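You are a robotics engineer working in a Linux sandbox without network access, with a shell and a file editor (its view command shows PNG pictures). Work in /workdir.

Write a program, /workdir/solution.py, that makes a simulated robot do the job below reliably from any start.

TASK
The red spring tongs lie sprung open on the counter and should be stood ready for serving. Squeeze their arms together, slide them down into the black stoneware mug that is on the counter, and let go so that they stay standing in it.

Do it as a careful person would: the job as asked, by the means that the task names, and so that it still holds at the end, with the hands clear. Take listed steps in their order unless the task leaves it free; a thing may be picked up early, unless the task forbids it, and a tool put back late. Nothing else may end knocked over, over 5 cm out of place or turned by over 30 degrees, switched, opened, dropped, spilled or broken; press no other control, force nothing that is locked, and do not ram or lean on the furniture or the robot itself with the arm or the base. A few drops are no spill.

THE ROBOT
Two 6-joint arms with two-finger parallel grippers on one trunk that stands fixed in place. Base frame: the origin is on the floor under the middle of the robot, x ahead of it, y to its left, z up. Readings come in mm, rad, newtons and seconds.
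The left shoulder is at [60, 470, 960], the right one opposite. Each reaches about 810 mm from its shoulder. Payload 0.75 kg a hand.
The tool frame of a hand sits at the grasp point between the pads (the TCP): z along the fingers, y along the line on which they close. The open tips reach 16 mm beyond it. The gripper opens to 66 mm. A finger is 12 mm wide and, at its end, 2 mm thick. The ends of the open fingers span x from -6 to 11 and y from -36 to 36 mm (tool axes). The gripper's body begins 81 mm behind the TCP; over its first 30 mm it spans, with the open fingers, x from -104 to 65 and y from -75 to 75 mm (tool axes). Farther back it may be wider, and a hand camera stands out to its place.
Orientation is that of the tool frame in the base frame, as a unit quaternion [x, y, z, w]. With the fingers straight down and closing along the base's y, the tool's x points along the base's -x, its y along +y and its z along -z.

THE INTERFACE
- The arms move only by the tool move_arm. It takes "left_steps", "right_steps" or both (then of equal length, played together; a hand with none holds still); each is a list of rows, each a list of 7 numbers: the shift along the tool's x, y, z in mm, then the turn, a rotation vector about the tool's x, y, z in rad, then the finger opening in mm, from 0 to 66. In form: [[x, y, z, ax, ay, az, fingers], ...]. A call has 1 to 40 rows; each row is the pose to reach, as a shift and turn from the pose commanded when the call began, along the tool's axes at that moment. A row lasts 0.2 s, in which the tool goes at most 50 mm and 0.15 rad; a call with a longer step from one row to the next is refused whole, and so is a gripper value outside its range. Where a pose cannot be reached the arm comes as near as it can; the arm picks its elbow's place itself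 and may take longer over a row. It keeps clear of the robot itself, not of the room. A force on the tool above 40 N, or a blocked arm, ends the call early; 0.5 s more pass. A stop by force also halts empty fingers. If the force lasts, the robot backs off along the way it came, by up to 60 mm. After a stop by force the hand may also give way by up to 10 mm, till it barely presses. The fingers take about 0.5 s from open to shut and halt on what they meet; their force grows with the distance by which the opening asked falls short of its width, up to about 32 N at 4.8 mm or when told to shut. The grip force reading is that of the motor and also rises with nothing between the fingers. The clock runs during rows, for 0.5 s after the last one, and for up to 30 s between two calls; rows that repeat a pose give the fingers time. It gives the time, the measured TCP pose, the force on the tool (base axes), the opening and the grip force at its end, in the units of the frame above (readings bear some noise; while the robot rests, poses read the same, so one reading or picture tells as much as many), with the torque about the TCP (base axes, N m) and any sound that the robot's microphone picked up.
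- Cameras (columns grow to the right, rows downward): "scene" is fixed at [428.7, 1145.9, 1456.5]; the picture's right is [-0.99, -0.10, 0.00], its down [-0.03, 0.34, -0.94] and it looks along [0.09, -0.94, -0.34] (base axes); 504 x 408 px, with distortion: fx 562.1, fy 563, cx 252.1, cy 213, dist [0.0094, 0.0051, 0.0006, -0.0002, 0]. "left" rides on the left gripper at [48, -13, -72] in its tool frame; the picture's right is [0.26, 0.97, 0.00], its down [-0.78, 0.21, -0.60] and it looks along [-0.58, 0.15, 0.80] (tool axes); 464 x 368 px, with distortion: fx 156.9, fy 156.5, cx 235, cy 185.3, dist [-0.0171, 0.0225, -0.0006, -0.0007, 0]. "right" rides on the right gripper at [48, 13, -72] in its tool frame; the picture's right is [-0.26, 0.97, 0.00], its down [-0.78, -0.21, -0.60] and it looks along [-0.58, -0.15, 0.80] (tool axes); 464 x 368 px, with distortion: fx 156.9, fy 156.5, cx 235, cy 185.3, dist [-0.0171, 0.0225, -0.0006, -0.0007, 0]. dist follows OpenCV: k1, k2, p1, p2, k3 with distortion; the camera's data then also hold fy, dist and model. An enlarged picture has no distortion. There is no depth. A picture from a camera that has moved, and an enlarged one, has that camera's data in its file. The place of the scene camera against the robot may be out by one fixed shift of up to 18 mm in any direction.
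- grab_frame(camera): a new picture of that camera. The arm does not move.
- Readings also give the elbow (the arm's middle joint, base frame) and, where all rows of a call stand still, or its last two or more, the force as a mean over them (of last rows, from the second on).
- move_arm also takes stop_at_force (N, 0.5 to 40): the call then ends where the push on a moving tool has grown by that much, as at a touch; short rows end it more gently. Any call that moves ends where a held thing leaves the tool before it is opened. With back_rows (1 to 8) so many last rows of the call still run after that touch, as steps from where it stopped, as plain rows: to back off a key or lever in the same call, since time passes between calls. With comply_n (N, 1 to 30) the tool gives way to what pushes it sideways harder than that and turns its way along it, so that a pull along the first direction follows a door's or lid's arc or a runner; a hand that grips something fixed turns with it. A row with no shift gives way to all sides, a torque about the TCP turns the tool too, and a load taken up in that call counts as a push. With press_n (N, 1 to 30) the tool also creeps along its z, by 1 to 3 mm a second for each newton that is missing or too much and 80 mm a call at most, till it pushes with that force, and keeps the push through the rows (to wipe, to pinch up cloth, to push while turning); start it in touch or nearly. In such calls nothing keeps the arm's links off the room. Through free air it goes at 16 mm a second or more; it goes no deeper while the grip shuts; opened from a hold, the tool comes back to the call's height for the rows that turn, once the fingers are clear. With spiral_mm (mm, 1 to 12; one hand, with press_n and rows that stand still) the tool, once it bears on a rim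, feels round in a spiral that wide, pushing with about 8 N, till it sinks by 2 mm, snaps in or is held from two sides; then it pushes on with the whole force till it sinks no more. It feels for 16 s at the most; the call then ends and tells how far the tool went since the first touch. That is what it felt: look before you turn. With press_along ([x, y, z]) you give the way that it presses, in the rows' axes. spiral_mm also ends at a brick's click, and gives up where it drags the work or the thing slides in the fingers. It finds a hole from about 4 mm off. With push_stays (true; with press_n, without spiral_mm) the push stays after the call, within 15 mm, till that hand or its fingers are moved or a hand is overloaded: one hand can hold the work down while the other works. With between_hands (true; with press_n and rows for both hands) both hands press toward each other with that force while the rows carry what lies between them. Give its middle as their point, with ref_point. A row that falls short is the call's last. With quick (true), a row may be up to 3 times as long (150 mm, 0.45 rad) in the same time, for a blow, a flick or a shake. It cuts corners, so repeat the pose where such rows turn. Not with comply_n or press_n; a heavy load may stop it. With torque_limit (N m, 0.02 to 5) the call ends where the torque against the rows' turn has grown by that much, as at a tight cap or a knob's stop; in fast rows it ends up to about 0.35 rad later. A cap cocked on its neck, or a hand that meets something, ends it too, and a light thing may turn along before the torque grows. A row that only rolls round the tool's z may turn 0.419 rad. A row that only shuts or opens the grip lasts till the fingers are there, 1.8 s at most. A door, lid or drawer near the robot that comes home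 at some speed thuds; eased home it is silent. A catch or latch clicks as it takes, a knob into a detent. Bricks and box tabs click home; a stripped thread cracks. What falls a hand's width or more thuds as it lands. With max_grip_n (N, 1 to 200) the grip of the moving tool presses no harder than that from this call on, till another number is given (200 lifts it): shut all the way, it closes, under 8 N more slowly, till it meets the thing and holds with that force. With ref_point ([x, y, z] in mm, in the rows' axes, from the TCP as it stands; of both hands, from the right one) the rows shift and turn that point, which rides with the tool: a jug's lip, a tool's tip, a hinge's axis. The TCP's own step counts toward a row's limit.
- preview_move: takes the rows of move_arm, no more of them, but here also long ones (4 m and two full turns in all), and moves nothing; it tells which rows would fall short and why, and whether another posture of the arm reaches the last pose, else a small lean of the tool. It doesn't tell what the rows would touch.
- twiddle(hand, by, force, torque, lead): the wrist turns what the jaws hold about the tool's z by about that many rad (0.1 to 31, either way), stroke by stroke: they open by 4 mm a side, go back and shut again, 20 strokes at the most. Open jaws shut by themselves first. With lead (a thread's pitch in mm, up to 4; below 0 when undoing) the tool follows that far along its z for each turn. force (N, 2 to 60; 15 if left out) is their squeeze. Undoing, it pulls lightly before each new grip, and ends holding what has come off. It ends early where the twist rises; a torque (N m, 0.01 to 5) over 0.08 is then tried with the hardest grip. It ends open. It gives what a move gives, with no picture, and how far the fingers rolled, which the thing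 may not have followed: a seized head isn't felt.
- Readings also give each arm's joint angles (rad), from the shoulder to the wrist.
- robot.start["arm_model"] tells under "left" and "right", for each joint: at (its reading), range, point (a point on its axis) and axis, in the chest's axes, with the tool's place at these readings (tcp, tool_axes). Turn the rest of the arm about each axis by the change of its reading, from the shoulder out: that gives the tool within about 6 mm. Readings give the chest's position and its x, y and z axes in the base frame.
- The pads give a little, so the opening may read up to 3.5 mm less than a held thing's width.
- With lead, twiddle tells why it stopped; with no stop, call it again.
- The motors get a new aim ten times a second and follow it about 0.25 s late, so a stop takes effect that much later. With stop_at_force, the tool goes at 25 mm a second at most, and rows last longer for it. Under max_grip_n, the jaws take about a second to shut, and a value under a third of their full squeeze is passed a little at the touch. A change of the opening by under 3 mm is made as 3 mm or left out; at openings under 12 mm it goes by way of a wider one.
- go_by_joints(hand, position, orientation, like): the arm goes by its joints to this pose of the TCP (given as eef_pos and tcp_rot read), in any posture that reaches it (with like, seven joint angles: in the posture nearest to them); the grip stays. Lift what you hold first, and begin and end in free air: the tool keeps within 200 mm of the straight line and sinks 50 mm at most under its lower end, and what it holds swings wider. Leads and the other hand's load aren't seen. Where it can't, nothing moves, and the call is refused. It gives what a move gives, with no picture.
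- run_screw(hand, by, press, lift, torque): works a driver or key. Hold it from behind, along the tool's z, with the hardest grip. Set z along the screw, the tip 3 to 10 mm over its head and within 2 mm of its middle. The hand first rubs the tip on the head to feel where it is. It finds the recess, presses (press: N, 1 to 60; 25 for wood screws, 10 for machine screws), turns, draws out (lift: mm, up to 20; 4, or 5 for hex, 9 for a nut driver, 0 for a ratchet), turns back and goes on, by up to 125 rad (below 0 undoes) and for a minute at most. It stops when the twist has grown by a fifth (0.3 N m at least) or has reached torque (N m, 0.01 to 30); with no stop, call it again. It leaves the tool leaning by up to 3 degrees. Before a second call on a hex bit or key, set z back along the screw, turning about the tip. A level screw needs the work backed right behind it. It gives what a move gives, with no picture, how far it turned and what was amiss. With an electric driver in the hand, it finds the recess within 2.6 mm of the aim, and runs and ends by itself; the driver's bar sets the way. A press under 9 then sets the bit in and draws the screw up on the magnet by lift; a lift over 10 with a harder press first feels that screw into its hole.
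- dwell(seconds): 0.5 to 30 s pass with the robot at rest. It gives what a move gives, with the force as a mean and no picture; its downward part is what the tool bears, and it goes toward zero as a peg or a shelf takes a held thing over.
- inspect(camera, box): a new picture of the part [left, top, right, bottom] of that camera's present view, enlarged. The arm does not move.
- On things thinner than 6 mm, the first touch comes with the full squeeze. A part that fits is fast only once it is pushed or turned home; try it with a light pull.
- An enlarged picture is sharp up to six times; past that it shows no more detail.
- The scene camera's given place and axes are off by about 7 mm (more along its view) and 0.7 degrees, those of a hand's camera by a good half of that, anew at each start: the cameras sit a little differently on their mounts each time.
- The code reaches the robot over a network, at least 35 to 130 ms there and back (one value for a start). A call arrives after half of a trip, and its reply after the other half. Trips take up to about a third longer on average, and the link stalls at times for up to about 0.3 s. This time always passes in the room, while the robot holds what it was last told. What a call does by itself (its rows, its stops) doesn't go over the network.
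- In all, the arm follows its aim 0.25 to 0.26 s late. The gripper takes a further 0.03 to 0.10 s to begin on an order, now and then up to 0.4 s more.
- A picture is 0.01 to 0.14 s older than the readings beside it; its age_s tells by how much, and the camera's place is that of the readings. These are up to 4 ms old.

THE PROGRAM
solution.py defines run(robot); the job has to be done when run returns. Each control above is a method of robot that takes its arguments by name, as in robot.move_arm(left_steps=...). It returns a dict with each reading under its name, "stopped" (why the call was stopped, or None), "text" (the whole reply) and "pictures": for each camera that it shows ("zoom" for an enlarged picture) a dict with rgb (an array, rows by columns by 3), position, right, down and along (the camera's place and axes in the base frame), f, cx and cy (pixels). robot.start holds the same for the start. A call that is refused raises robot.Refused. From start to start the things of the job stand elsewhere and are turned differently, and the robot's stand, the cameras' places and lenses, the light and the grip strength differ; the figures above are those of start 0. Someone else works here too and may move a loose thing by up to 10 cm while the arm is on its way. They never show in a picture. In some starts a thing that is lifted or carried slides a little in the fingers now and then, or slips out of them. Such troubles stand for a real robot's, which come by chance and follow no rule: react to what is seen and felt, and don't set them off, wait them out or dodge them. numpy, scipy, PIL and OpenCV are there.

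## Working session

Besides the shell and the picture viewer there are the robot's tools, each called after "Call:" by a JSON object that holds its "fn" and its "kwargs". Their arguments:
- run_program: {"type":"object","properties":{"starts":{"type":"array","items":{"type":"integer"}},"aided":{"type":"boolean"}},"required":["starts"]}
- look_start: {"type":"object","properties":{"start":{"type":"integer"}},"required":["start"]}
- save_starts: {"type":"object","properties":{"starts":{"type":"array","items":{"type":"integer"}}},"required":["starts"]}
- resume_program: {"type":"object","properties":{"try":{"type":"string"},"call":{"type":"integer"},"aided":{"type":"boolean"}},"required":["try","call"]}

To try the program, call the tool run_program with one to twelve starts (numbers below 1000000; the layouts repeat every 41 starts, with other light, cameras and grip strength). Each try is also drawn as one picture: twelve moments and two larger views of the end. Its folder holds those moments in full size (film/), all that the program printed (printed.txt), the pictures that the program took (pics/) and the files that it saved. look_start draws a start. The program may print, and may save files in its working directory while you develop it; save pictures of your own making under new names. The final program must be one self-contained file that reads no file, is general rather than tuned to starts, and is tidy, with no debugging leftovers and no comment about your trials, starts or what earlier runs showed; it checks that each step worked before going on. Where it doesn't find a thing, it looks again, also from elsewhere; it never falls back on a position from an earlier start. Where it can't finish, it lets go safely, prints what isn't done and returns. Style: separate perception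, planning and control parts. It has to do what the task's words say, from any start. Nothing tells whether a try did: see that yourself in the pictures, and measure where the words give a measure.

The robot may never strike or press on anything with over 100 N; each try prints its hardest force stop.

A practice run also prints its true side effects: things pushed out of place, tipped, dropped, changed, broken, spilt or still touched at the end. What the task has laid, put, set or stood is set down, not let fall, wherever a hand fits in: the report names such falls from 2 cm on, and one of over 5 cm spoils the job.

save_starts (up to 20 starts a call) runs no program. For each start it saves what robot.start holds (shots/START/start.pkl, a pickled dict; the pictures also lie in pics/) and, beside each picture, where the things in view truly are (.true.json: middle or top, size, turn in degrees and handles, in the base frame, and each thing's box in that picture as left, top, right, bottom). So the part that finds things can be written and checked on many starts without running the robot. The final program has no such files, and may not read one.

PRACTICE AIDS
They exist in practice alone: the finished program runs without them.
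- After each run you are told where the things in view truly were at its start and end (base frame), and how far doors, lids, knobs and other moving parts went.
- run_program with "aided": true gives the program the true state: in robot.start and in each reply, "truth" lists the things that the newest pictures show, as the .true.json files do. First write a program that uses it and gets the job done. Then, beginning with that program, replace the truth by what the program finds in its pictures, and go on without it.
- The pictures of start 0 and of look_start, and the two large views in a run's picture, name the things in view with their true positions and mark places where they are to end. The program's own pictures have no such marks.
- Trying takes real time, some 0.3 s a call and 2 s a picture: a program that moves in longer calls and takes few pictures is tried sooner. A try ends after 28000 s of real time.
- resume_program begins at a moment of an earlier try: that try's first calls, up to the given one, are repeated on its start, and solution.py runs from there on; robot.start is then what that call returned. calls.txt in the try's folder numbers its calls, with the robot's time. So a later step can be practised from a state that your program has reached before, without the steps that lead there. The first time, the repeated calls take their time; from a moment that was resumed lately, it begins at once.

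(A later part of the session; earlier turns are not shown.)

View /workdir/m.png

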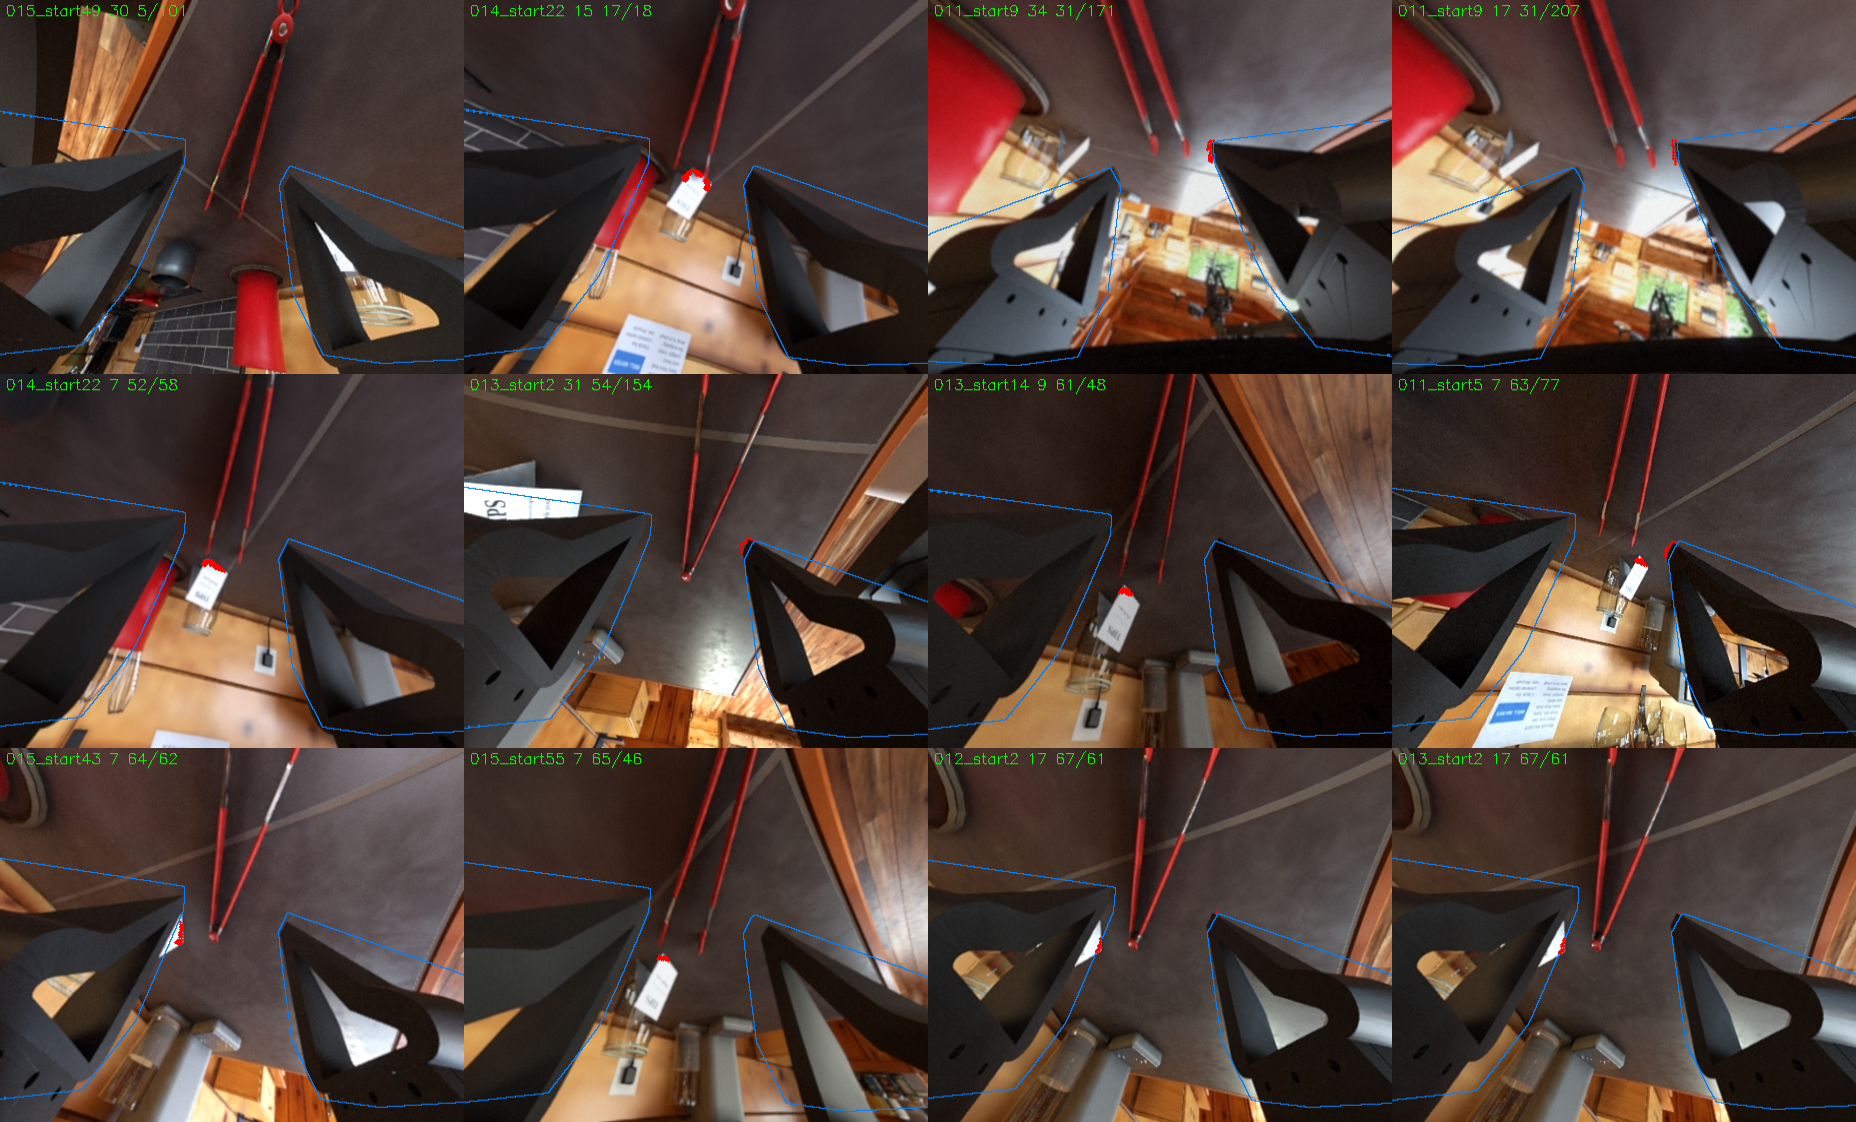

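```bash
cd /workdir; ls; wc -l src/*; cat build.sh; cat src/a_head.py
```

```text
build.sh
dev
m.png
m2.png
pics
runs
sheet0.png
sheet1.png
sheet2.png
shots
solution.py
src
src_bak2
src_bak3
start0
tools_sheet.py
  131 src/a_head.py
  561 src/b_see.py
  400 src/c_plan.py
  142 src/d_control.py
  390 src/e_job.py
 1624 total
#!/bin/bash
cd /workdir
python3 - "$1" <<'P'
import sys,glob
t='\n\n'.join(open(f).read().rstrip('\n')+'\n' for f in sorted(glob.glob('src/?_*.py')))
open('dev/prog.py','w').write(t)
open('solution.py','w').write(t if sys.argv[1]=='final' else t+open('dev/footer.py').read())
P
python3 -c "import ast;ast.parse(open('/workdir/solution.py').read())" && wc -l solution.py
"""Stand the red spring tongs, tips down, in the black mug.

A hand squeezes the tongs' arms together, turns them upright and lowers them into the mug while
the other hand's camera watches. Where no arm reaches both things, the first lays the tongs down
within reach of the second. Lengths are in mm, angles in rad, places in the base frame.
"""
import copy
import math
from dataclasses import dataclass, replace
from functools import cached_property
from itertools import islice

import cv2
import numpy as np
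from scipy.optimize import least_squares
from scipy.spatial.transform import Rotation

# ======================================================================================
# Geometry and the shapes of things
# ======================================================================================

UP = np.array([0.0, 0.0, 1.0])
DEG = math.pi / 180
COUNTER_Z = 920.0
SEARCH_X, SEARCH_Y = (270.0, 860.0), (-480.0, 560.0)
EDGE_X = np.arange(240, 500, 2.0)

# The tongs' frame sits in the pivot: x towards the tips, y the way the arms spread.
TONGS_LENGTH = 260.0
TONGS_HALF_HEIGHT = 15.0
ARM_ROOT, ARM_HALF_THICKNESS = 6.3, 2.0
SPREAD_OPEN, SPREAD_STANDING, SPREAD_SHUT = 0.113, 0.1, -0.012
SLEEVE = ((16.5, 9.5), (160.0, 8.8))
HEAD = ((203, 3), (206, 6), (214, 9), (224, 13.5), (235, 15), (247, 13), (256, 8), (260, 3))
FOOTPRINT = np.array([(x, side * (ARM_ROOT + x * SPREAD_OPEN), 0)
                      for x in np.linspace(-20, TONGS_LENGTH, 15) for side in (-1, 0, 1)])

# The mug's frame sits in the middle of its foot; the profile lists (height, radius).
MUG_PROFILE = ((0, 29.0), (16, 42.8), (44, 50.2), (72, 50.3), (82, 49.0), (92, 46.0))
MUG_HEIGHT, MUG_RADIUS, MUG_MOUTH, MUG_FLOOR = 92.0, 50.5, 43.25, 4.0

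# One finger as (x, y beyond the pad, z) corners in the tool frame.
FINGER = np.array([(x, y, z) for z, xs, ys in ((16, (-6, 9), (0, 3)), (-42, (-28, 28), (3, 29)),
                                               (-62, (-24, 24), (6, 30)))
                   for x in xs for y in ys], float)
HAND_CAMERA = np.array([48.0, 0.0, -72.0])


def unit(v):
    return v / np.maximum(np.linalg.norm(v, axis=-1, keepdims=True), 1e-9)


def turn(axis, angle):
    """Rotation matrices about x, y or z (axis 0, 1 or 2) for any array of angles."""
    angle = np.asarray(angle, float)
    i, j = (axis + 1) % 3, (axis + 2) % 3
    out = np.zeros(angle.shape + (3, 3))
    out[..., axis, axis] = 1
    out[..., i, i] = out[..., j, j] = np.cos(angle)
    out[..., j, i] = np.sin(angle)
    out[..., i, j] = -np.sin(angle)
    return out


def rotation(vector):
    return Rotation.from_rotvec(vector).as_matrix()


def rotation_vector(matrix):
    return Rotation.from_matrix(matrix).as_rotvec()


def wrapped(angle):
    return (angle + math.pi) % (2 * math.pi) - math.pi


def grid(*ranges):
    """Every combination of the given values, as one flat array for each range."""
    return [g.ravel() for g in np.meshgrid(*ranges, indexing="ij")]


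@dataclass(frozen=True)
class Pose:
    """A place and axes, or a whole array of them."""
    p: np.ndarray
    R: np.ndarray

    def __matmul__(self, other):
        return Pose(self.p + (self.R @ other.p[..., None])[..., 0], self.R @ other.R)

    def __getitem__(self, index):
        return Pose(self.p[index], self.R[index])

    def inverse(self):
        back = np.swapaxes(self.R, -1, -2)
        return Pose(-(back @ self.p[..., None])[..., 0], back)

    def place(self, points):
        """Points given in this frame, as (..., n, 3) in the outer frame."""
        return self.p[..., None, :] + np.asarray(points, float) @ np.swapaxes(self.R, -1, -2)

    def along(self, distance):
        return self.p + self.R[..., 0] * distance

    def shifted(self, shift):
        place = self.p + shift
        return Pose(place, np.broadcast_to(self.R, place.shape + (3,)))


def swung(pose, station, spin):
    """Tongs turned by rotation vectors in their own axes, about the point at `station`."""
    axes = pose.R @ rotation(spin)
    return Pose(pose.along(station) - axes[..., 0] * station, axes)


def lying(x, y, heading):
    """Poses of tongs that lie on the counter with their middle at x, y."""
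    axes = turn(2, heading)
    middle = np.stack(np.broadcast_arrays(x, y, COUNTER_Z + TONGS_HALF_HEIGHT), -1)
    return Pose(middle - axes[..., 0] * TONGS_LENGTH / 2, axes)


# Tongs that have come to rest on the flat of one arm, in the frame of tongs that lie on both.
ON_SIDE = Pose(UP * (ARM_ROOT + ARM_HALF_THICKNESS - TONGS_HALF_HEIGHT),
               turn(1, -SPREAD_OPEN) @ turn(0, math.pi / 2))


def heading_of(pose):
    return math.atan2(pose.R[1, 0], pose.R[0, 0])
```

```bash
cd /workdir; cat src/b_see.py
```

```text
# ======================================================================================
# Perception
# ======================================================================================

# The share of a thing's outline that must be found to take a closer look, to believe it, and to
# do without the closer look.
TONGS_HINT, TONGS_SEEN, TONGS_SURE = 0.3, 0.5, 0.75
MUG_HINT, MUG_SEEN, MUG_SURE = 0.45, 0.55, 0.75
HELD_SEEN = 0.45


class Camera:
    """The place and lens of the camera that took a picture."""

    def __init__(self, picture):
        self.height, self.width = picture["rgb"].shape[:2]
        self.eye = np.asarray(picture["position"], float)
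        self.axes = np.array([picture["right"], picture["down"], picture["along"]], float).T
        self.focal = np.array([picture["f"], picture.get("fy", picture["f"])], float)
        self.centre = np.array([picture["cx"], picture["cy"]], float)
        self.lens = np.asarray(picture["dist"], float) if "dist" in picture else np.zeros(5)

    def moved(self, motion):
        camera = copy.copy(self)
        camera.eye, camera.axes = motion.place([self.eye])[0], motion.R @ self.axes
        return camera

    def project(self, points):
        """Pixels of points; those far outside the lens's field land far outside the picture."""
        local = (points - self.eye) @ self.axes
        depth = np.maximum(local[..., 2], 1e-3)
        x, y = local[..., 0] / depth, local[..., 1] / depth
        k1, k2, p1, p2, k3 = self.lens
        outside = x * x + y * y > 6
        r2 = np.minimum(x * x + y * y, 3.6)
        radial = 1 + r2 * (k1 + r2 * (k2 + r2 * k3))
        bent = np.stack([x * radial + 2 * p1 * x * y + p2 * (r2 + 2 * x * x),
                         y * radial + 2 * p2 * x * y + p1 * (r2 + 2 * y * y)], -1)
        return np.where(outside[..., None], -1e4, bent * self.focal + self.centre)

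    def rays(self, pixels):
        matrix = np.array([[self.focal[0], 0, self.centre[0]], [0, self.focal[1], self.centre[1]],
                           [0, 0, 1]])
        flat = cv2.undistortPoints(np.asarray(pixels, float).reshape(-1, 1, 2), matrix, self.lens)
        return np.c_[flat[:, 0], np.ones(len(flat))] @ self.axes.T

    def pixels_per_mm(self, points):
        return self.focal[0] / np.maximum((points - self.eye) @ self.axes[:, 2], 20)

    def box(self, points, margin):
        """The part of the picture that shows points with `margin` mm round them, or None."""
        around = points[:, None] + margin * unit(np.c_[tuple(grid(*[(-1, 0, 1)] * 3))])
        pixels = self.project(around.reshape(-1, 3))
        if pixels.min() < -9e3:
            return None
        size = (self.width, self.height)
        low, high = np.clip(pixels.min(0), 0, size), np.clip(pixels.max(0), 0, size)
        return [int(v) for v in (*low, *high)] if (high - low).min() > 12 else None


class View(Camera):
    """A picture with its camera; `fingers` are the corners of what is known to block it."""

    def __init__(self, picture, fingers=()):
        super().__init__(picture)
        self.rgb = np.asarray(picture["rgb"], np.float32)
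        self.clear = np.ones((self.height, self.width), np.float32)
        for corners in fingers:
            self.block(corners)

    def block(self, corners, blocked=True):
        share = np.linspace(0, 1, 9)[:, None, None, None]
        cloud = (corners[:, None] * share + corners[None] * (1 - share)).reshape(-1, 3)
        pixels = self.project(cloud)
        pixels = pixels[np.abs(pixels).max(1) < 5000]
        if len(pixels) > 2:
            cv2.fillConvexPoly(self.clear, cv2.convexHull(pixels.astype(np.int32)), int(not blocked))

    def block_mug(self, mug):
        """Leave out what the mug's wall hides."""
        self.block(mug.place(MugModel.CORNERS))
        self.block(mug.place(MugModel.CORNERS[-12:] * (0.9, 0.9, 1)), blocked=False)

    def block_broad_red(self, width):
        """Leave out red things more than `width` pixels across: the tongs don't show against them."""
        small = np.ones((5, 5), np.uint8)
        depth = cv2.distanceTransform(cv2.morphologyEx(self.red, cv2.MORPH_CLOSE, small), cv2.DIST_L2, 3)
        cores = (depth > width / 2).astype(np.uint8)
        if cores.any():
            self.clear[cv2.distanceTransform(1 - cores, cv2.DIST_L2, 3) < width / 2 + 4] = 0

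    def sample(self, image, pixels):
        """Bilinear values of an image at pixels, its border carried on outside."""
        u = np.clip(pixels[..., 0], 0, self.width - 1.001)
        v = np.clip(pixels[..., 1], 0, self.height - 1.001)
        i, j = v.astype(int), u.astype(int)
        a, b = v - i, u - j
        if image.ndim == 3:
            a, b = a[..., None], b[..., None]
        return ((image[i, j] * (1 - b) + image[i, j + 1] * b) * (1 - a)
                + (image[i + 1, j] * (1 - b) + image[i + 1, j + 1] * b) * a)

    def nearest(self, image, pixels):
        return image[np.clip(pixels[..., 1] + 0.5, 0, self.height - 1).astype(int),
                     np.clip(pixels[..., 0] + 0.5, 0, self.width - 1).astype(int)]

    def shows(self, pixels):
        inside = ((pixels > 1) & (pixels < (self.width - 2, self.height - 2))).all(-1)
        return inside & (self.nearest(self.clear, pixels) > 0)

    @cached_property
    def redness(self):
        """Near 0.6 on the tongs' silicone in light or shade, near 0 on counter, steel and wood."""
        r, g, b = np.moveaxis(cv2.GaussianBlur(self.rgb, (0, 0), 0.6), -1, 0)
        return np.clip((r - g - 1.5 * np.maximum(g - b, 0)) / (r + 25), 0.05, 0.6)

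    @cached_property
    def red(self):
        return (self.redness > 0.33).astype(np.uint8)

    @cached_property
    def distance_to_red(self):
        return cv2.distanceTransform(1 - self.red, cv2.DIST_L2, 3)

    @cached_property
    def tone(self):
        """Colours on a log scale, so that edges count alike in shade and in glare."""
        return np.log(cv2.GaussianBlur(self.rgb, (0, 0), 0.9) + 14)


@dataclass(frozen=True)
class Sighting:
    """A thing as one picture shows it; `match` is the share of its outline that was found."""
    pose: Pose
    match: float
    spread: float = 0.0
    on_side: bool = False


def best_apart(scores, features, count):
    """Indices of the highest scores whose features differ by at least 1 from those before."""
    scores, chosen = scores.copy(), []
    while len(chosen) < count and len(scores) and scores.max() > -np.inf:
        chosen.append(int(scores.argmax()))
        scores[np.linalg.norm(features - features[chosen[-1]], axis=1) < 1] = -np.inf
    return chosen


def find_edges(view, response, pixels, normals, reach):
    """Offset and strength of the best edge within `reach` pixels along each normal."""
    steps = np.arange(-reach - 1, reach + 1.01, 0.5)
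    strength = response(pixels[:, None] + steps[:, None] * normals[:, None])
    steps = steps[2:-2]
    middle, before, after = strength[:, 1:-1], strength[:, :-2], strength[:, 2:]
    peaks = np.where((middle >= before) & (middle > after), middle, 0)
    at = (np.sqrt(np.maximum(peaks, 0)) * np.exp(-0.5 * (steps / reach) ** 2)).argmax(1)
    at = np.arange(len(pixels)), at
    bend = np.minimum(before[at] + after[at] - 2 * middle[at], -1e-6)
    offset = steps[at[1]] + np.clip(0.25 * (before[at] - after[at]) / bend, -0.25, 0.25)
    found = pixels + offset[:, None] * normals
    along = np.array([-1.5, 0, 1.5])[:, None] * (normals[:, ::-1] * (1, -1))[:, None]
    skew = np.maximum(response(found[:, None] + along), response(found[:, None] - along))[:, 0] / 3
    return offset, peaks[at] * view.shows(found) * (skew < 0.5 * peaks[at])


def fit_outline(view, model, sigma, reaches):
    """Move a model until its outline lies on the picture's edges; `sigma` holds its state near 0.
    Blur may widen the outline all round by about the model's BLOOM pixels.

    Returns the state and the share of the outline in view that lies on an edge."""
    scaled, match = np.zeros(len(sigma) + 1), 0.0
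    state = scaled[:-1] * sigma
    for reach in reaches:
        place, normals, response = model.outline(view, state)
        pixels = view.project(place(state))
        shown = view.shows(pixels)
        if shown.sum() < 12:
            return state, 0.0
        offset, strength = find_edges(view, response, pixels + scaled[-1] * model.BLOOM * normals,
                                      normals, reach)
        trust = np.minimum(strength, 1.0) * (strength > 0.3) * shown
        slope = [((view.project(place(state + nudge)) - pixels) * normals).sum(1) * 1e3
                 for nudge in np.diag(sigma) * 1e-3]
        slope = np.stack(slope + [np.full(len(pixels), model.BLOOM)], 1) * shown[:, None]
        step = np.zeros(len(scaled))
        for _ in range(4):
            miss = (offset - slope @ step) / (0.4 * reach)
            weight = trust / (1 + miss ** 2) ** 2 / (0.6 * reach) ** 2
            step = np.linalg.solve((slope.T * weight) @ slope + np.eye(len(scaled)),
                                   (slope.T * weight) @ offset - scaled)
        scaled = scaled + step
        state = scaled[:-1] * sigma
        on_edge = (trust > 0) & (np.abs(offset - slope @ step)
                                 < np.maximum(view.pixels_per_mm(place(state)), 1.3))
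        match = on_edge.sum() / max(shown.sum(), 0.5 * len(shown))
    return state, float(match)


def edge_votes(view):
    """For each of EDGE_X, how clearly the counter's wooden front gives way to its top there."""
    x, y = np.meshgrid(EDGE_X, np.arange(-500, 800, 10.0), indexing="ij")
    near, far = (view.project(np.stack([x + step, y, 0 * x + COUNTER_Z], -1)) for step in (-6, 6))
    wood = np.clip((view.tone[..., 0] - view.tone[..., 2] - 0.45) / 0.45, 0, 1)
    shown = view.shows(near) & view.shows(far)
    steps = ((view.sample(wood, near) - view.sample(wood, far)) * shown).sum(1)
    steps = np.maximum(steps, 0) / np.maximum(shown.sum(1), 30)
    return (steps * np.exp(-0.5 * ((EDGE_X[:, None] - EDGE_X) / 16) ** 2)).max(1)


def red_parts():
    """The tongs' red parts as convex clouds of (x, y, z, side), side being that of their arm."""
    parts = []
    for side in (-1, 1):
        for shape in (SLEEVE, HEAD):
            parts.append([(x, side * ARM_ROOT + y, up * z, side) for x, z in shape
                          for up in (-1, 1) for y in (-ARM_HALF_THICKNESS, ARM_HALF_THICKNESS)])
    circle = [(math.cos(a), math.sin(a)) for a in np.arange(12) * 30 * DEG]
    for x, radius, heights in ((0, 8.5, (8, 14.5)), (0, 8.5, (-14.5, -8)), (-15, 7, (-2, 2))):
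        parts.append([(x + radius * c, radius * s, z, 0) for c, s in circle for z in heights])
    return [np.array(part, float) for part in parts]


class TongsModel:
    """Tongs near a given pose; the state is their shift, their turn about their own axes and
    the change of their spread."""
    PARTS = red_parts()
    BLOOM = 1.0

    def __init__(self, pose, spread):
        self.start, self.spread = pose, spread

    def pose(self, state):
        return swung(self.start, TONGS_LENGTH / 2, state[3:6]).shifted(state[:3])

    def place(self, points, state):
        local = points[:, :3].copy()
        local[:, 1] += points[:, 3] * points[:, 0] * (self.spread + state[6])
        return self.pose(state).place(local)

    def outline(self, view, state):
        parts = [part for whole in self.PARTS for part in self._in_front(view, whole, state)]
        corners = [view.project(self.place(part, state)).astype(np.float32) for part in parts]
        points, normals, hulls, owners = [], [], [], []
        for number, (part, pixels) in enumerate(zip(parts, corners)):
            ring = cv2.convexHull(pixels, returnPoints=False)[:, 0]
            edges = pixels[np.roll(ring, -1)] - pixels[ring]
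            outward = unit(np.c_[edges[:, 1], -edges[:, 0]])
            ends = np.r_[0, np.cumsum(np.linalg.norm(edges, axis=1))]
            marks = np.arange(1.5, ends[-1], max(3.0, ends[-1] / 60))
            edge = np.searchsorted(ends, marks) - 1
            share = ((marks - ends[edge]) / np.diff(ends)[edge])[:, None]
            points.append(part[ring[edge]] * (1 - share) + part[np.roll(ring, -1)[edge]] * share)
            normals.append(outward[edge])
            owners.append(np.full(len(edge), number))
            hulls.append((pixels[ring], outward))
        if not parts:
            return lambda s: np.zeros((0, 3)), None, None
        points, normals, owners = np.vstack(points), np.vstack(normals), np.concatenate(owners)
        beside = view.project(self.place(points, state)) + 1.5 * normals
        free = np.ones(len(points), bool)
        for number, (ring, outward) in enumerate(hulls):
            inside = (((beside[:, None] - ring) * outward).sum(-1) < 0).all(1)
            free &= ~inside | (owners == number)

        def response(line):
            redness = view.sample(view.redness, line)
            return (redness[:, :-2] - redness[:, 2:]) / 0.1

        return lambda s: self.place(points[free], s), normals[free], response

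    def _in_front(self, view, part, state):
        """The part, a sleeve being cut short where it leaves the lens's field."""
        seen = view.project(self.place(part, state))[:, 0] > -9e3
        if seen.all():
            return [part]
        if len(part) != 8:
            return []
        share = np.linspace(0, 1, 25)[:, None, None]
        slices = part[:4] * (1 - share) + part[4:] * share
        seen = view.project(self.place(slices.reshape(-1, 4), state))[:, 0] > -9e3
        slices = slices[seen.reshape(-1, 4).all(1)]
        return [np.vstack([slices[0], slices[-1]])] if len(slices) > 1 else []


def tongs_scores(view, poses, spread, slack):
    """For many poses at once: red along both arms (to within `slack` mm), and none beside them."""
    stations = np.array([0, 30, 55, 80, 105, 130, 150, 220, 248.0])
    half = np.where(stations > 0, ARM_ROOT + stations * spread, 0)
    arms = poses.place([(x, side * y, 0) for side in (-1, 1) for x, y in zip(stations, half)])
    pixels = view.project(arms)
    shown = view.shows(pixels)
    gap = view.nearest(view.distance_to_red, pixels) / (1 + slack * view.pixels_per_mm(arms))
    hits = (np.exp(-gap ** 2) * shown).sum(1)

    spine = poses.place([(x, 0, 0) for x in stations])
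    across = unit(np.cross(poses.R[:, None, :, 0], spine - view.eye))
    local = np.abs(across @ poses.R)
    width = (local[..., 1] * half + local[..., 2] * TONGS_HALF_HEIGHT + 6 + slack)[..., None]
    red = view.red * view.clear
    flanks = [view.nearest(red, view.project(spine + side * width * across)) for side in (-1, 1)]
    beyond = poses.place([(-32 - slack, 0, 0), (181, half[-2], 0), (181, -half[-2], 0),
                          (270 + slack, half[-1], 0), (270 + slack, -half[-1], 0)])
    stray = 2.0 * np.maximum(*flanks).sum(1) + view.nearest(red, view.project(beyond)).sum(1)
    return (hits - stray) / np.maximum(shown.sum(1), 12)


def on_red(view, poses, spread, slack):
    """Those of many poses that have red near at least half of six points on the arms."""
    probes = poses.place([(x, side * (ARM_ROOT + x * spread), 0)
                          for x in (45, 135, 235) for side in (-1, 1)])
    pixels = view.project(probes)
    hits = view.nearest(view.distance_to_red, pixels) < 1 + slack * view.pixels_per_mm(probes)
    return poses[(hits & view.shows(pixels)).sum(1) >= 3]


def fit_tongs(view, poses, spread, sigma, slack, tries):
    """The best fit of the tongs' outline, begun from the most promising of many poses."""
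    best = Sighting(None, 0.0)
    if not len(poses.p):
        return best
    scores = tongs_scores(view, poses, spread, slack)
    ends = view.project(poses.place([(40, 0, 0), (TONGS_LENGTH, 0, 0)])).reshape(-1, 4)
    scale = view.pixels_per_mm(poses.along(TONGS_LENGTH / 2))
    for i in best_apart(scores, ends / (4 * slack * scale[scores.argmax()]), tries):
        if scores[i] < 0.2:
            break
        wide = float(np.clip(2.5 * slack * scale[i], 4, 20))
        model = TongsModel(poses[i], spread)
        reaches = (wide, wide, wide, 0.6 * wide, 0.6 * wide, 3, 3, 2, 2)
        state, match = fit_outline(view, model, sigma, reaches)
        if match > best.match:
            best = Sighting(model.pose(state), match, spread + state[6])
        if best.match > 0.85:
            break
    return best


def find_lying_tongs(view):
    """Search the whole counter for the open tongs. For tongs on their side, the pose given is that
    of tongs which lie flat in the same place."""
    x, y = grid(np.arange(*SEARCH_X, 8.0), np.arange(*SEARCH_Y, 8.0))
    middles = np.c_[x, y, np.full(len(x), COUNTER_Z + TONGS_HALF_HEIGHT)]
    pixels = view.project(middles)
    near = view.nearest(view.distance_to_red, pixels) < 2 + 40 * view.pixels_per_mm(middles)
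    spot, heading = grid(np.flatnonzero(near & (pixels[:, 0] > -9e3)), np.arange(0, 360, 5) * DEG)
    poses = lying(x[spot], y[spot], heading)
    sigma = (40, 40, 20, 4 * DEG, 4 * DEG, 10 * DEG, 0.01)
    flat = fit_tongs(view, on_red(view, poses, SPREAD_OPEN, 7), SPREAD_OPEN, sigma, 6, 10)
    if flat.match > TONGS_SURE:
        return flat
    sigma = (40, 40, 20, 4 * DEG, 10 * DEG, 4 * DEG, 0.01)
    side = fit_tongs(view, on_red(view, poses @ ON_SIDE, SPREAD_OPEN, 7), SPREAD_OPEN, sigma, 6, 10)
    if side.match <= flat.match:
        return flat
    return replace(side, pose=side.pose @ ON_SIDE.inverse(), on_side=True)


def find_neighbours(view, tongs, edge):
    """Points of the counter round the lying tongs that show the outline of a pale thing."""
    around = grid(np.arange(-80, TONGS_LENGTH + 81, 4), np.arange(-108, 109, 4), [-TONGS_HALF_HEIGHT])
    points = tongs.place(np.c_[tuple(around)])
    points = points[view.shows(view.project(points)) & (points[:, 0] > edge + 60)]
    patch = np.ones((7, 7), np.uint8)
    light = cv2.morphologyEx(view.tone.min(-1), cv2.MORPH_OPEN, patch)
    dark = cv2.erode(np.where(view.clear > 0, view.tone.max(-1), np.inf).astype(np.float32), patch)
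    return points[view.nearest(light - dark, view.project(points)) > 0.5]


def track_lying_tongs(view, guess):
    """Fit the open tongs close to a guess. From close by their distance shows badly, so their
    height and their place along themselves follow the picture only in part."""
    along, across, swing = grid([-8, 0, 8], np.arange(-18, 19, 3.0), np.arange(-8, 9, 2) * DEG)
    poses = swung(guess, TONGS_LENGTH / 2, swing[:, None] * UP)
    poses = poses.shifted(np.c_[along, across] @ guess.R[:, :2].T)
    sigma = (12, 12, 5, 3 * DEG, 3 * DEG, 6 * DEG, 0.006)
    seen = fit_tongs(view, poses, SPREAD_OPEN, sigma, 3, 4)
    if seen.pose is None:
        return seen
    moved = guess.inverse() @ seen.pose
    change = moved.along(TONGS_LENGTH / 2) - (TONGS_LENGTH / 2, 0, 0)
    if np.linalg.norm(change) > 28 or abs(heading_of(moved)) > 7 * DEG:
        return Sighting(None, 0.0)
    return replace(seen, pose=seen.pose.shifted(-guess.R @ (change * (0.6, 0, 0.6))))


def find_held_tongs(view, guess, doubt, play):
    """Fit the squeezed tongs within `doubt` mm of a guess; between the pads, they may have swung
    by as much as `play`."""
    middle = guess.along(TONGS_LENGTH / 2)
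    view.block_broad_red(44 * view.pixels_per_mm(middle))
    sight = unit(middle - view.eye)
    side = unit(np.cross(sight, guess.R[:, 0]))
    steps = np.arange(-doubt, doubt + 1, 6.0)
    shifts = np.c_[tuple(grid(steps, steps, np.array([-0.6, 0, 0.6]) * doubt))]
    shifts = shifts @ np.array([side, np.cross(side, sight), sight])
    spins = np.c_[tuple(grid([0], np.arange(-play, play + DEG, 6 * DEG), np.array([-6, 0, 6]) * DEG))]
    spin, shift = grid(np.arange(len(spins)), np.arange(len(shifts)))
    poses = swung(guess, TONGS_LENGTH / 2, spins)[spin].shifted(shifts[shift])
    sigma = (20, 20, 20, 4 * DEG, 6 * DEG, 4 * DEG, 0.004)
    return fit_tongs(view, on_red(view, poses, SPREAD_SHUT, 5), SPREAD_SHUT, sigma, 4, 8)


def find_standing_tongs(view, mug):
    """Fit open tongs that stand in the mug, leaning any way."""
    view.block_broad_red(60 * view.pixels_per_mm(mug.p + UP * TONGS_LENGTH / 2))
    view.block_mug(mug)
    way, lean, foot, roll = grid(np.arange(0, 360, 8) * DEG, np.arange(0, 41, 3) * DEG, [0, 12, 24],
                                 np.arange(0, 180, 30) * DEG)
    axes = turn(2, way) @ turn(1, math.pi / 2 + lean) @ turn(0, roll)
    tips = UP * (MUG_FLOOR + 4) - turn(2, way)[..., 0] * foot[:, None]
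    poses = mug @ Pose(tips - axes[..., 0] * TONGS_LENGTH, axes)
    sigma = (8, 8, 8, 15 * DEG, 4 * DEG, 4 * DEG, 0.02)
    return fit_tongs(view, poses, SPREAD_STANDING, sigma, 5, 6)


class MugModel:
    """The upright mug near a given pose; the state is its shift and its lean."""
    BLOOM = 0.0
    HEIGHTS = np.linspace(0, MUG_HEIGHT, 47)
    RADII = np.interp(HEIGHTS, *np.array(MUG_PROFILE).T)
    CORNERS = np.array([(r * math.cos(a), r * math.sin(a), z) for z, r in MUG_PROFILE
                        for a in np.arange(12) * 30 * DEG])

    def __init__(self, pose):
        self.start = pose

    def pose(self, state):
        return Pose(self.start.p + state[:3], rotation([state[3], state[4], 0]) @ self.start.R)

    @classmethod
    def contour(cls, eyes, count):
        """Points and outward normals of the silhouette, then of the mouth, seen from `eyes`."""
        angles = (np.arange(count) + 0.5) * 2 * math.pi / count
        circle = np.c_[np.cos(angles), np.sin(angles), np.zeros(count)]
        sight = UP * MUG_HEIGHT / 2 - eyes
        ahead = unit(sight)
        side = unit(np.cross(ahead, UP))
        normals = (circle[:, :1] * side[:, None] + circle[:, 1:2] * np.cross(side, ahead)[:, None]
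                   - (ahead * 55 / np.linalg.norm(sight, axis=1)[:, None])[:, None])
        level = np.linalg.norm(normals[..., :2], axis=-1, keepdims=True)
        support = level * cls.RADII + normals[..., 2:] * cls.HEIGHTS
        weight = np.exp((support - support.max(-1, keepdims=True)) / 0.25)
        weight /= weight.sum(-1, keepdims=True)
        body = np.concatenate([normals[..., :2] / level * (weight @ cls.RADII)[..., None],
                               (weight @ cls.HEIGHTS)[..., None]], -1)
        mouth = np.broadcast_to(circle * MUG_MOUTH + UP * MUG_HEIGHT, body.shape)
        outward = np.cross(mouth - eyes[:, None], np.cross(UP, circle))
        outward *= np.sign((outward * circle).sum(-1, keepdims=True))
        return np.concatenate([body, mouth], 1), np.concatenate([normals, outward], 1)

    def outline(self, view, state, count=48):
        pose = self.pose(state)
        points, normals = self.contour(pose.inverse().place([view.eye]), count)
        normals = unit((normals[0] @ pose.R.T @ view.axes)[:, :2])

        def response(line):
            tone = view.sample(view.tone, line)
            rise = tone[:, 2:] - tone[:, :-2]
            either = np.sqrt((rise ** 2).mean(-1)) + np.abs(rise[..., 0] - rise[..., 2])
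            return np.vstack([either[:count], rise[count:].mean(-1)]) / 0.06

        return lambda s: self.pose(s).place(points[0]), normals, response


def mouth_darkness(view, places):
    """How much darker the mouth of a mug at each place is than the counter round it."""
    angles = np.arange(10) * 36 * DEG
    circle = np.c_[np.cos(angles), np.sin(angles), np.zeros(10)]
    grey = view.tone.mean(-1)
    mouth = view.nearest(grey, view.project(places[:, None] + circle * 24 + UP * MUG_HEIGHT))
    around = view.nearest(grey, view.project(places[:, None] + circle * 110))
    return np.median(around, 1) - np.median(mouth, 1)


def mug_scores(view, places):
    """For many places at once: edges along the mug's outline, and a dark mouth."""
    points, normals = MugModel.contour(view.eye - places, 16)
    pixels = view.project(places[:, None] + points)
    normals = unit((normals @ view.axes)[..., :2])
    size = np.median(view.pixels_per_mm(places)) * MUG_RADIUS
    soft = cv2.GaussianBlur(view.tone.mean(-1), (0, 0), max(0.8, size / 25))
    slope = view.nearest(np.dstack(np.gradient(soft)[::-1]) * max(1.2, size / 25), pixels)
    steep = np.linalg.norm(slope, axis=-1)
    facing = (slope * normals).sum(-1) / (steep + 1e-6)
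    facing[:, 16:] = np.maximum(facing[:, 16:], 0)
    shown = view.shows(pixels)
    edges = (facing ** 4 * steep / (steep + 0.03) * shown).sum(1) / np.maximum(shown.sum(1), 24)
    return edges + 0.15 * np.clip(mouth_darkness(view, places), -1, 1)


def find_mug(view, guess=None, doubt=0.0):
    """Search the counter for the mug, all over or within `doubt` mm of a guess."""
    step = 2 if guess is None else max(2, int(view.pixels_per_mm(guess) * 3))
    pixels = np.c_[tuple(grid(np.arange(0, view.width, step), np.arange(0, view.height, step)))]
    grey = view.tone.mean(-1)
    dark = grey < cv2.blur(grey, (40 * step + 1, 40 * step + 1)) - 0.1
    rays = view.rays(pixels[view.nearest(dark, pixels) & view.shows(pixels)])
    rays = rays[rays[:, 2] < -0.02]
    places = np.vstack([view.eye + rays * (COUNTER_Z + MUG_HEIGHT + off - view.eye[2]) / rays[:, 2:]
                        for off in (-24, -8, 8, 24)]) - UP * MUG_HEIGHT
    if guess is None:
        low, high = np.array([SEARCH_X, SEARCH_Y]).T
        places = places[((places[:, :2] > low) & (places[:, :2] < high)).all(1)]
    else:
        places = places[np.linalg.norm((places - guess)[:, :2], axis=1) < doubt]
    if len(places):
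        places = places[mouth_darkness(view, places) > 0.2]
    best = Sighting(None, 0.0)
    if not len(places):
        return best
    for i in best_apart(mug_scores(view, places), places / 40, 8):
        wide = float(np.clip(8 * view.pixels_per_mm(places[i]), 3, 16))
        model = MugModel(Pose(places[i], np.eye(3)))
        state, match = fit_outline(view, model, (40, 40, 25, 3 * DEG, 3 * DEG),
                                   (wide, wide, 0.6 * wide, 3, 2, 2))
        pose = model.pose(state)
        if match > best.match and mouth_darkness(view, pose.p[None])[0] > 0.2:
            best = Sighting(pose, match)
    return best


def mug_stays(view, before):
    """Whether a camera that has not moved still shows the mug where it was."""
    state, match = fit_outline(view, MugModel(before.pose), (1, 1, 1, 0.2 * DEG, 0.2 * DEG), (2, 2))
    return match > 0.65 * before.match and np.linalg.norm(state[:3]) < 4


@dataclass(frozen=True)
class Glimpse:
    """The held tongs and the camera's place, both in the mug's own frame; `clutter` is the share
    of the tongs' way down that has something red behind it."""
    tongs: Pose
    eye: np.ndarray
    clutter: float

    @classmethod
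    def of(cls, view, mug, tongs):
        way = tongs.along(np.linspace(100, TONGS_LENGTH + 30, 20)[:, None])
        beside = 22 * unit(np.cross(tongs.R[:, 0], way - view.eye))
        red = np.maximum(*(view.nearest(view.red, view.project(way + s * beside)) for s in (-1, 1)))
        return cls(mug.inverse() @ tongs, mug.inverse().place([view.eye])[0], float(red.mean()))


def corrected(tongs, station, sigma, glimpses):
    """A guess of the tongs in the mug's frame, shifted and turned about `station` to agree with
    the glimpses' lines of sight; `sigma` tells how far each may be off. Also gives the misfit."""
    ends = [(0, 0, 0), (TONGS_LENGTH, 0, 0)]

    def pose(state):
        return swung(tongs, station, np.r_[0, state[3:] * sigma[3:]]).shifted(state[:3] * sigma[:3])

    def misses(state):
        parts = [state]
        for glimpse in glimpses:
            seen = glimpse.tongs.place(ends)
            rays, miss = unit(seen - glimpse.eye), pose(state).place(ends) - seen
            parts += [(np.cross(miss, rays) / [[7], [2.5]]).ravel(), (miss * rays).sum(1) / 40]
        return np.concatenate(parts)

    fit = least_squares(misses, np.zeros(5))
    return pose(fit.x), 2 * fit.cost
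```

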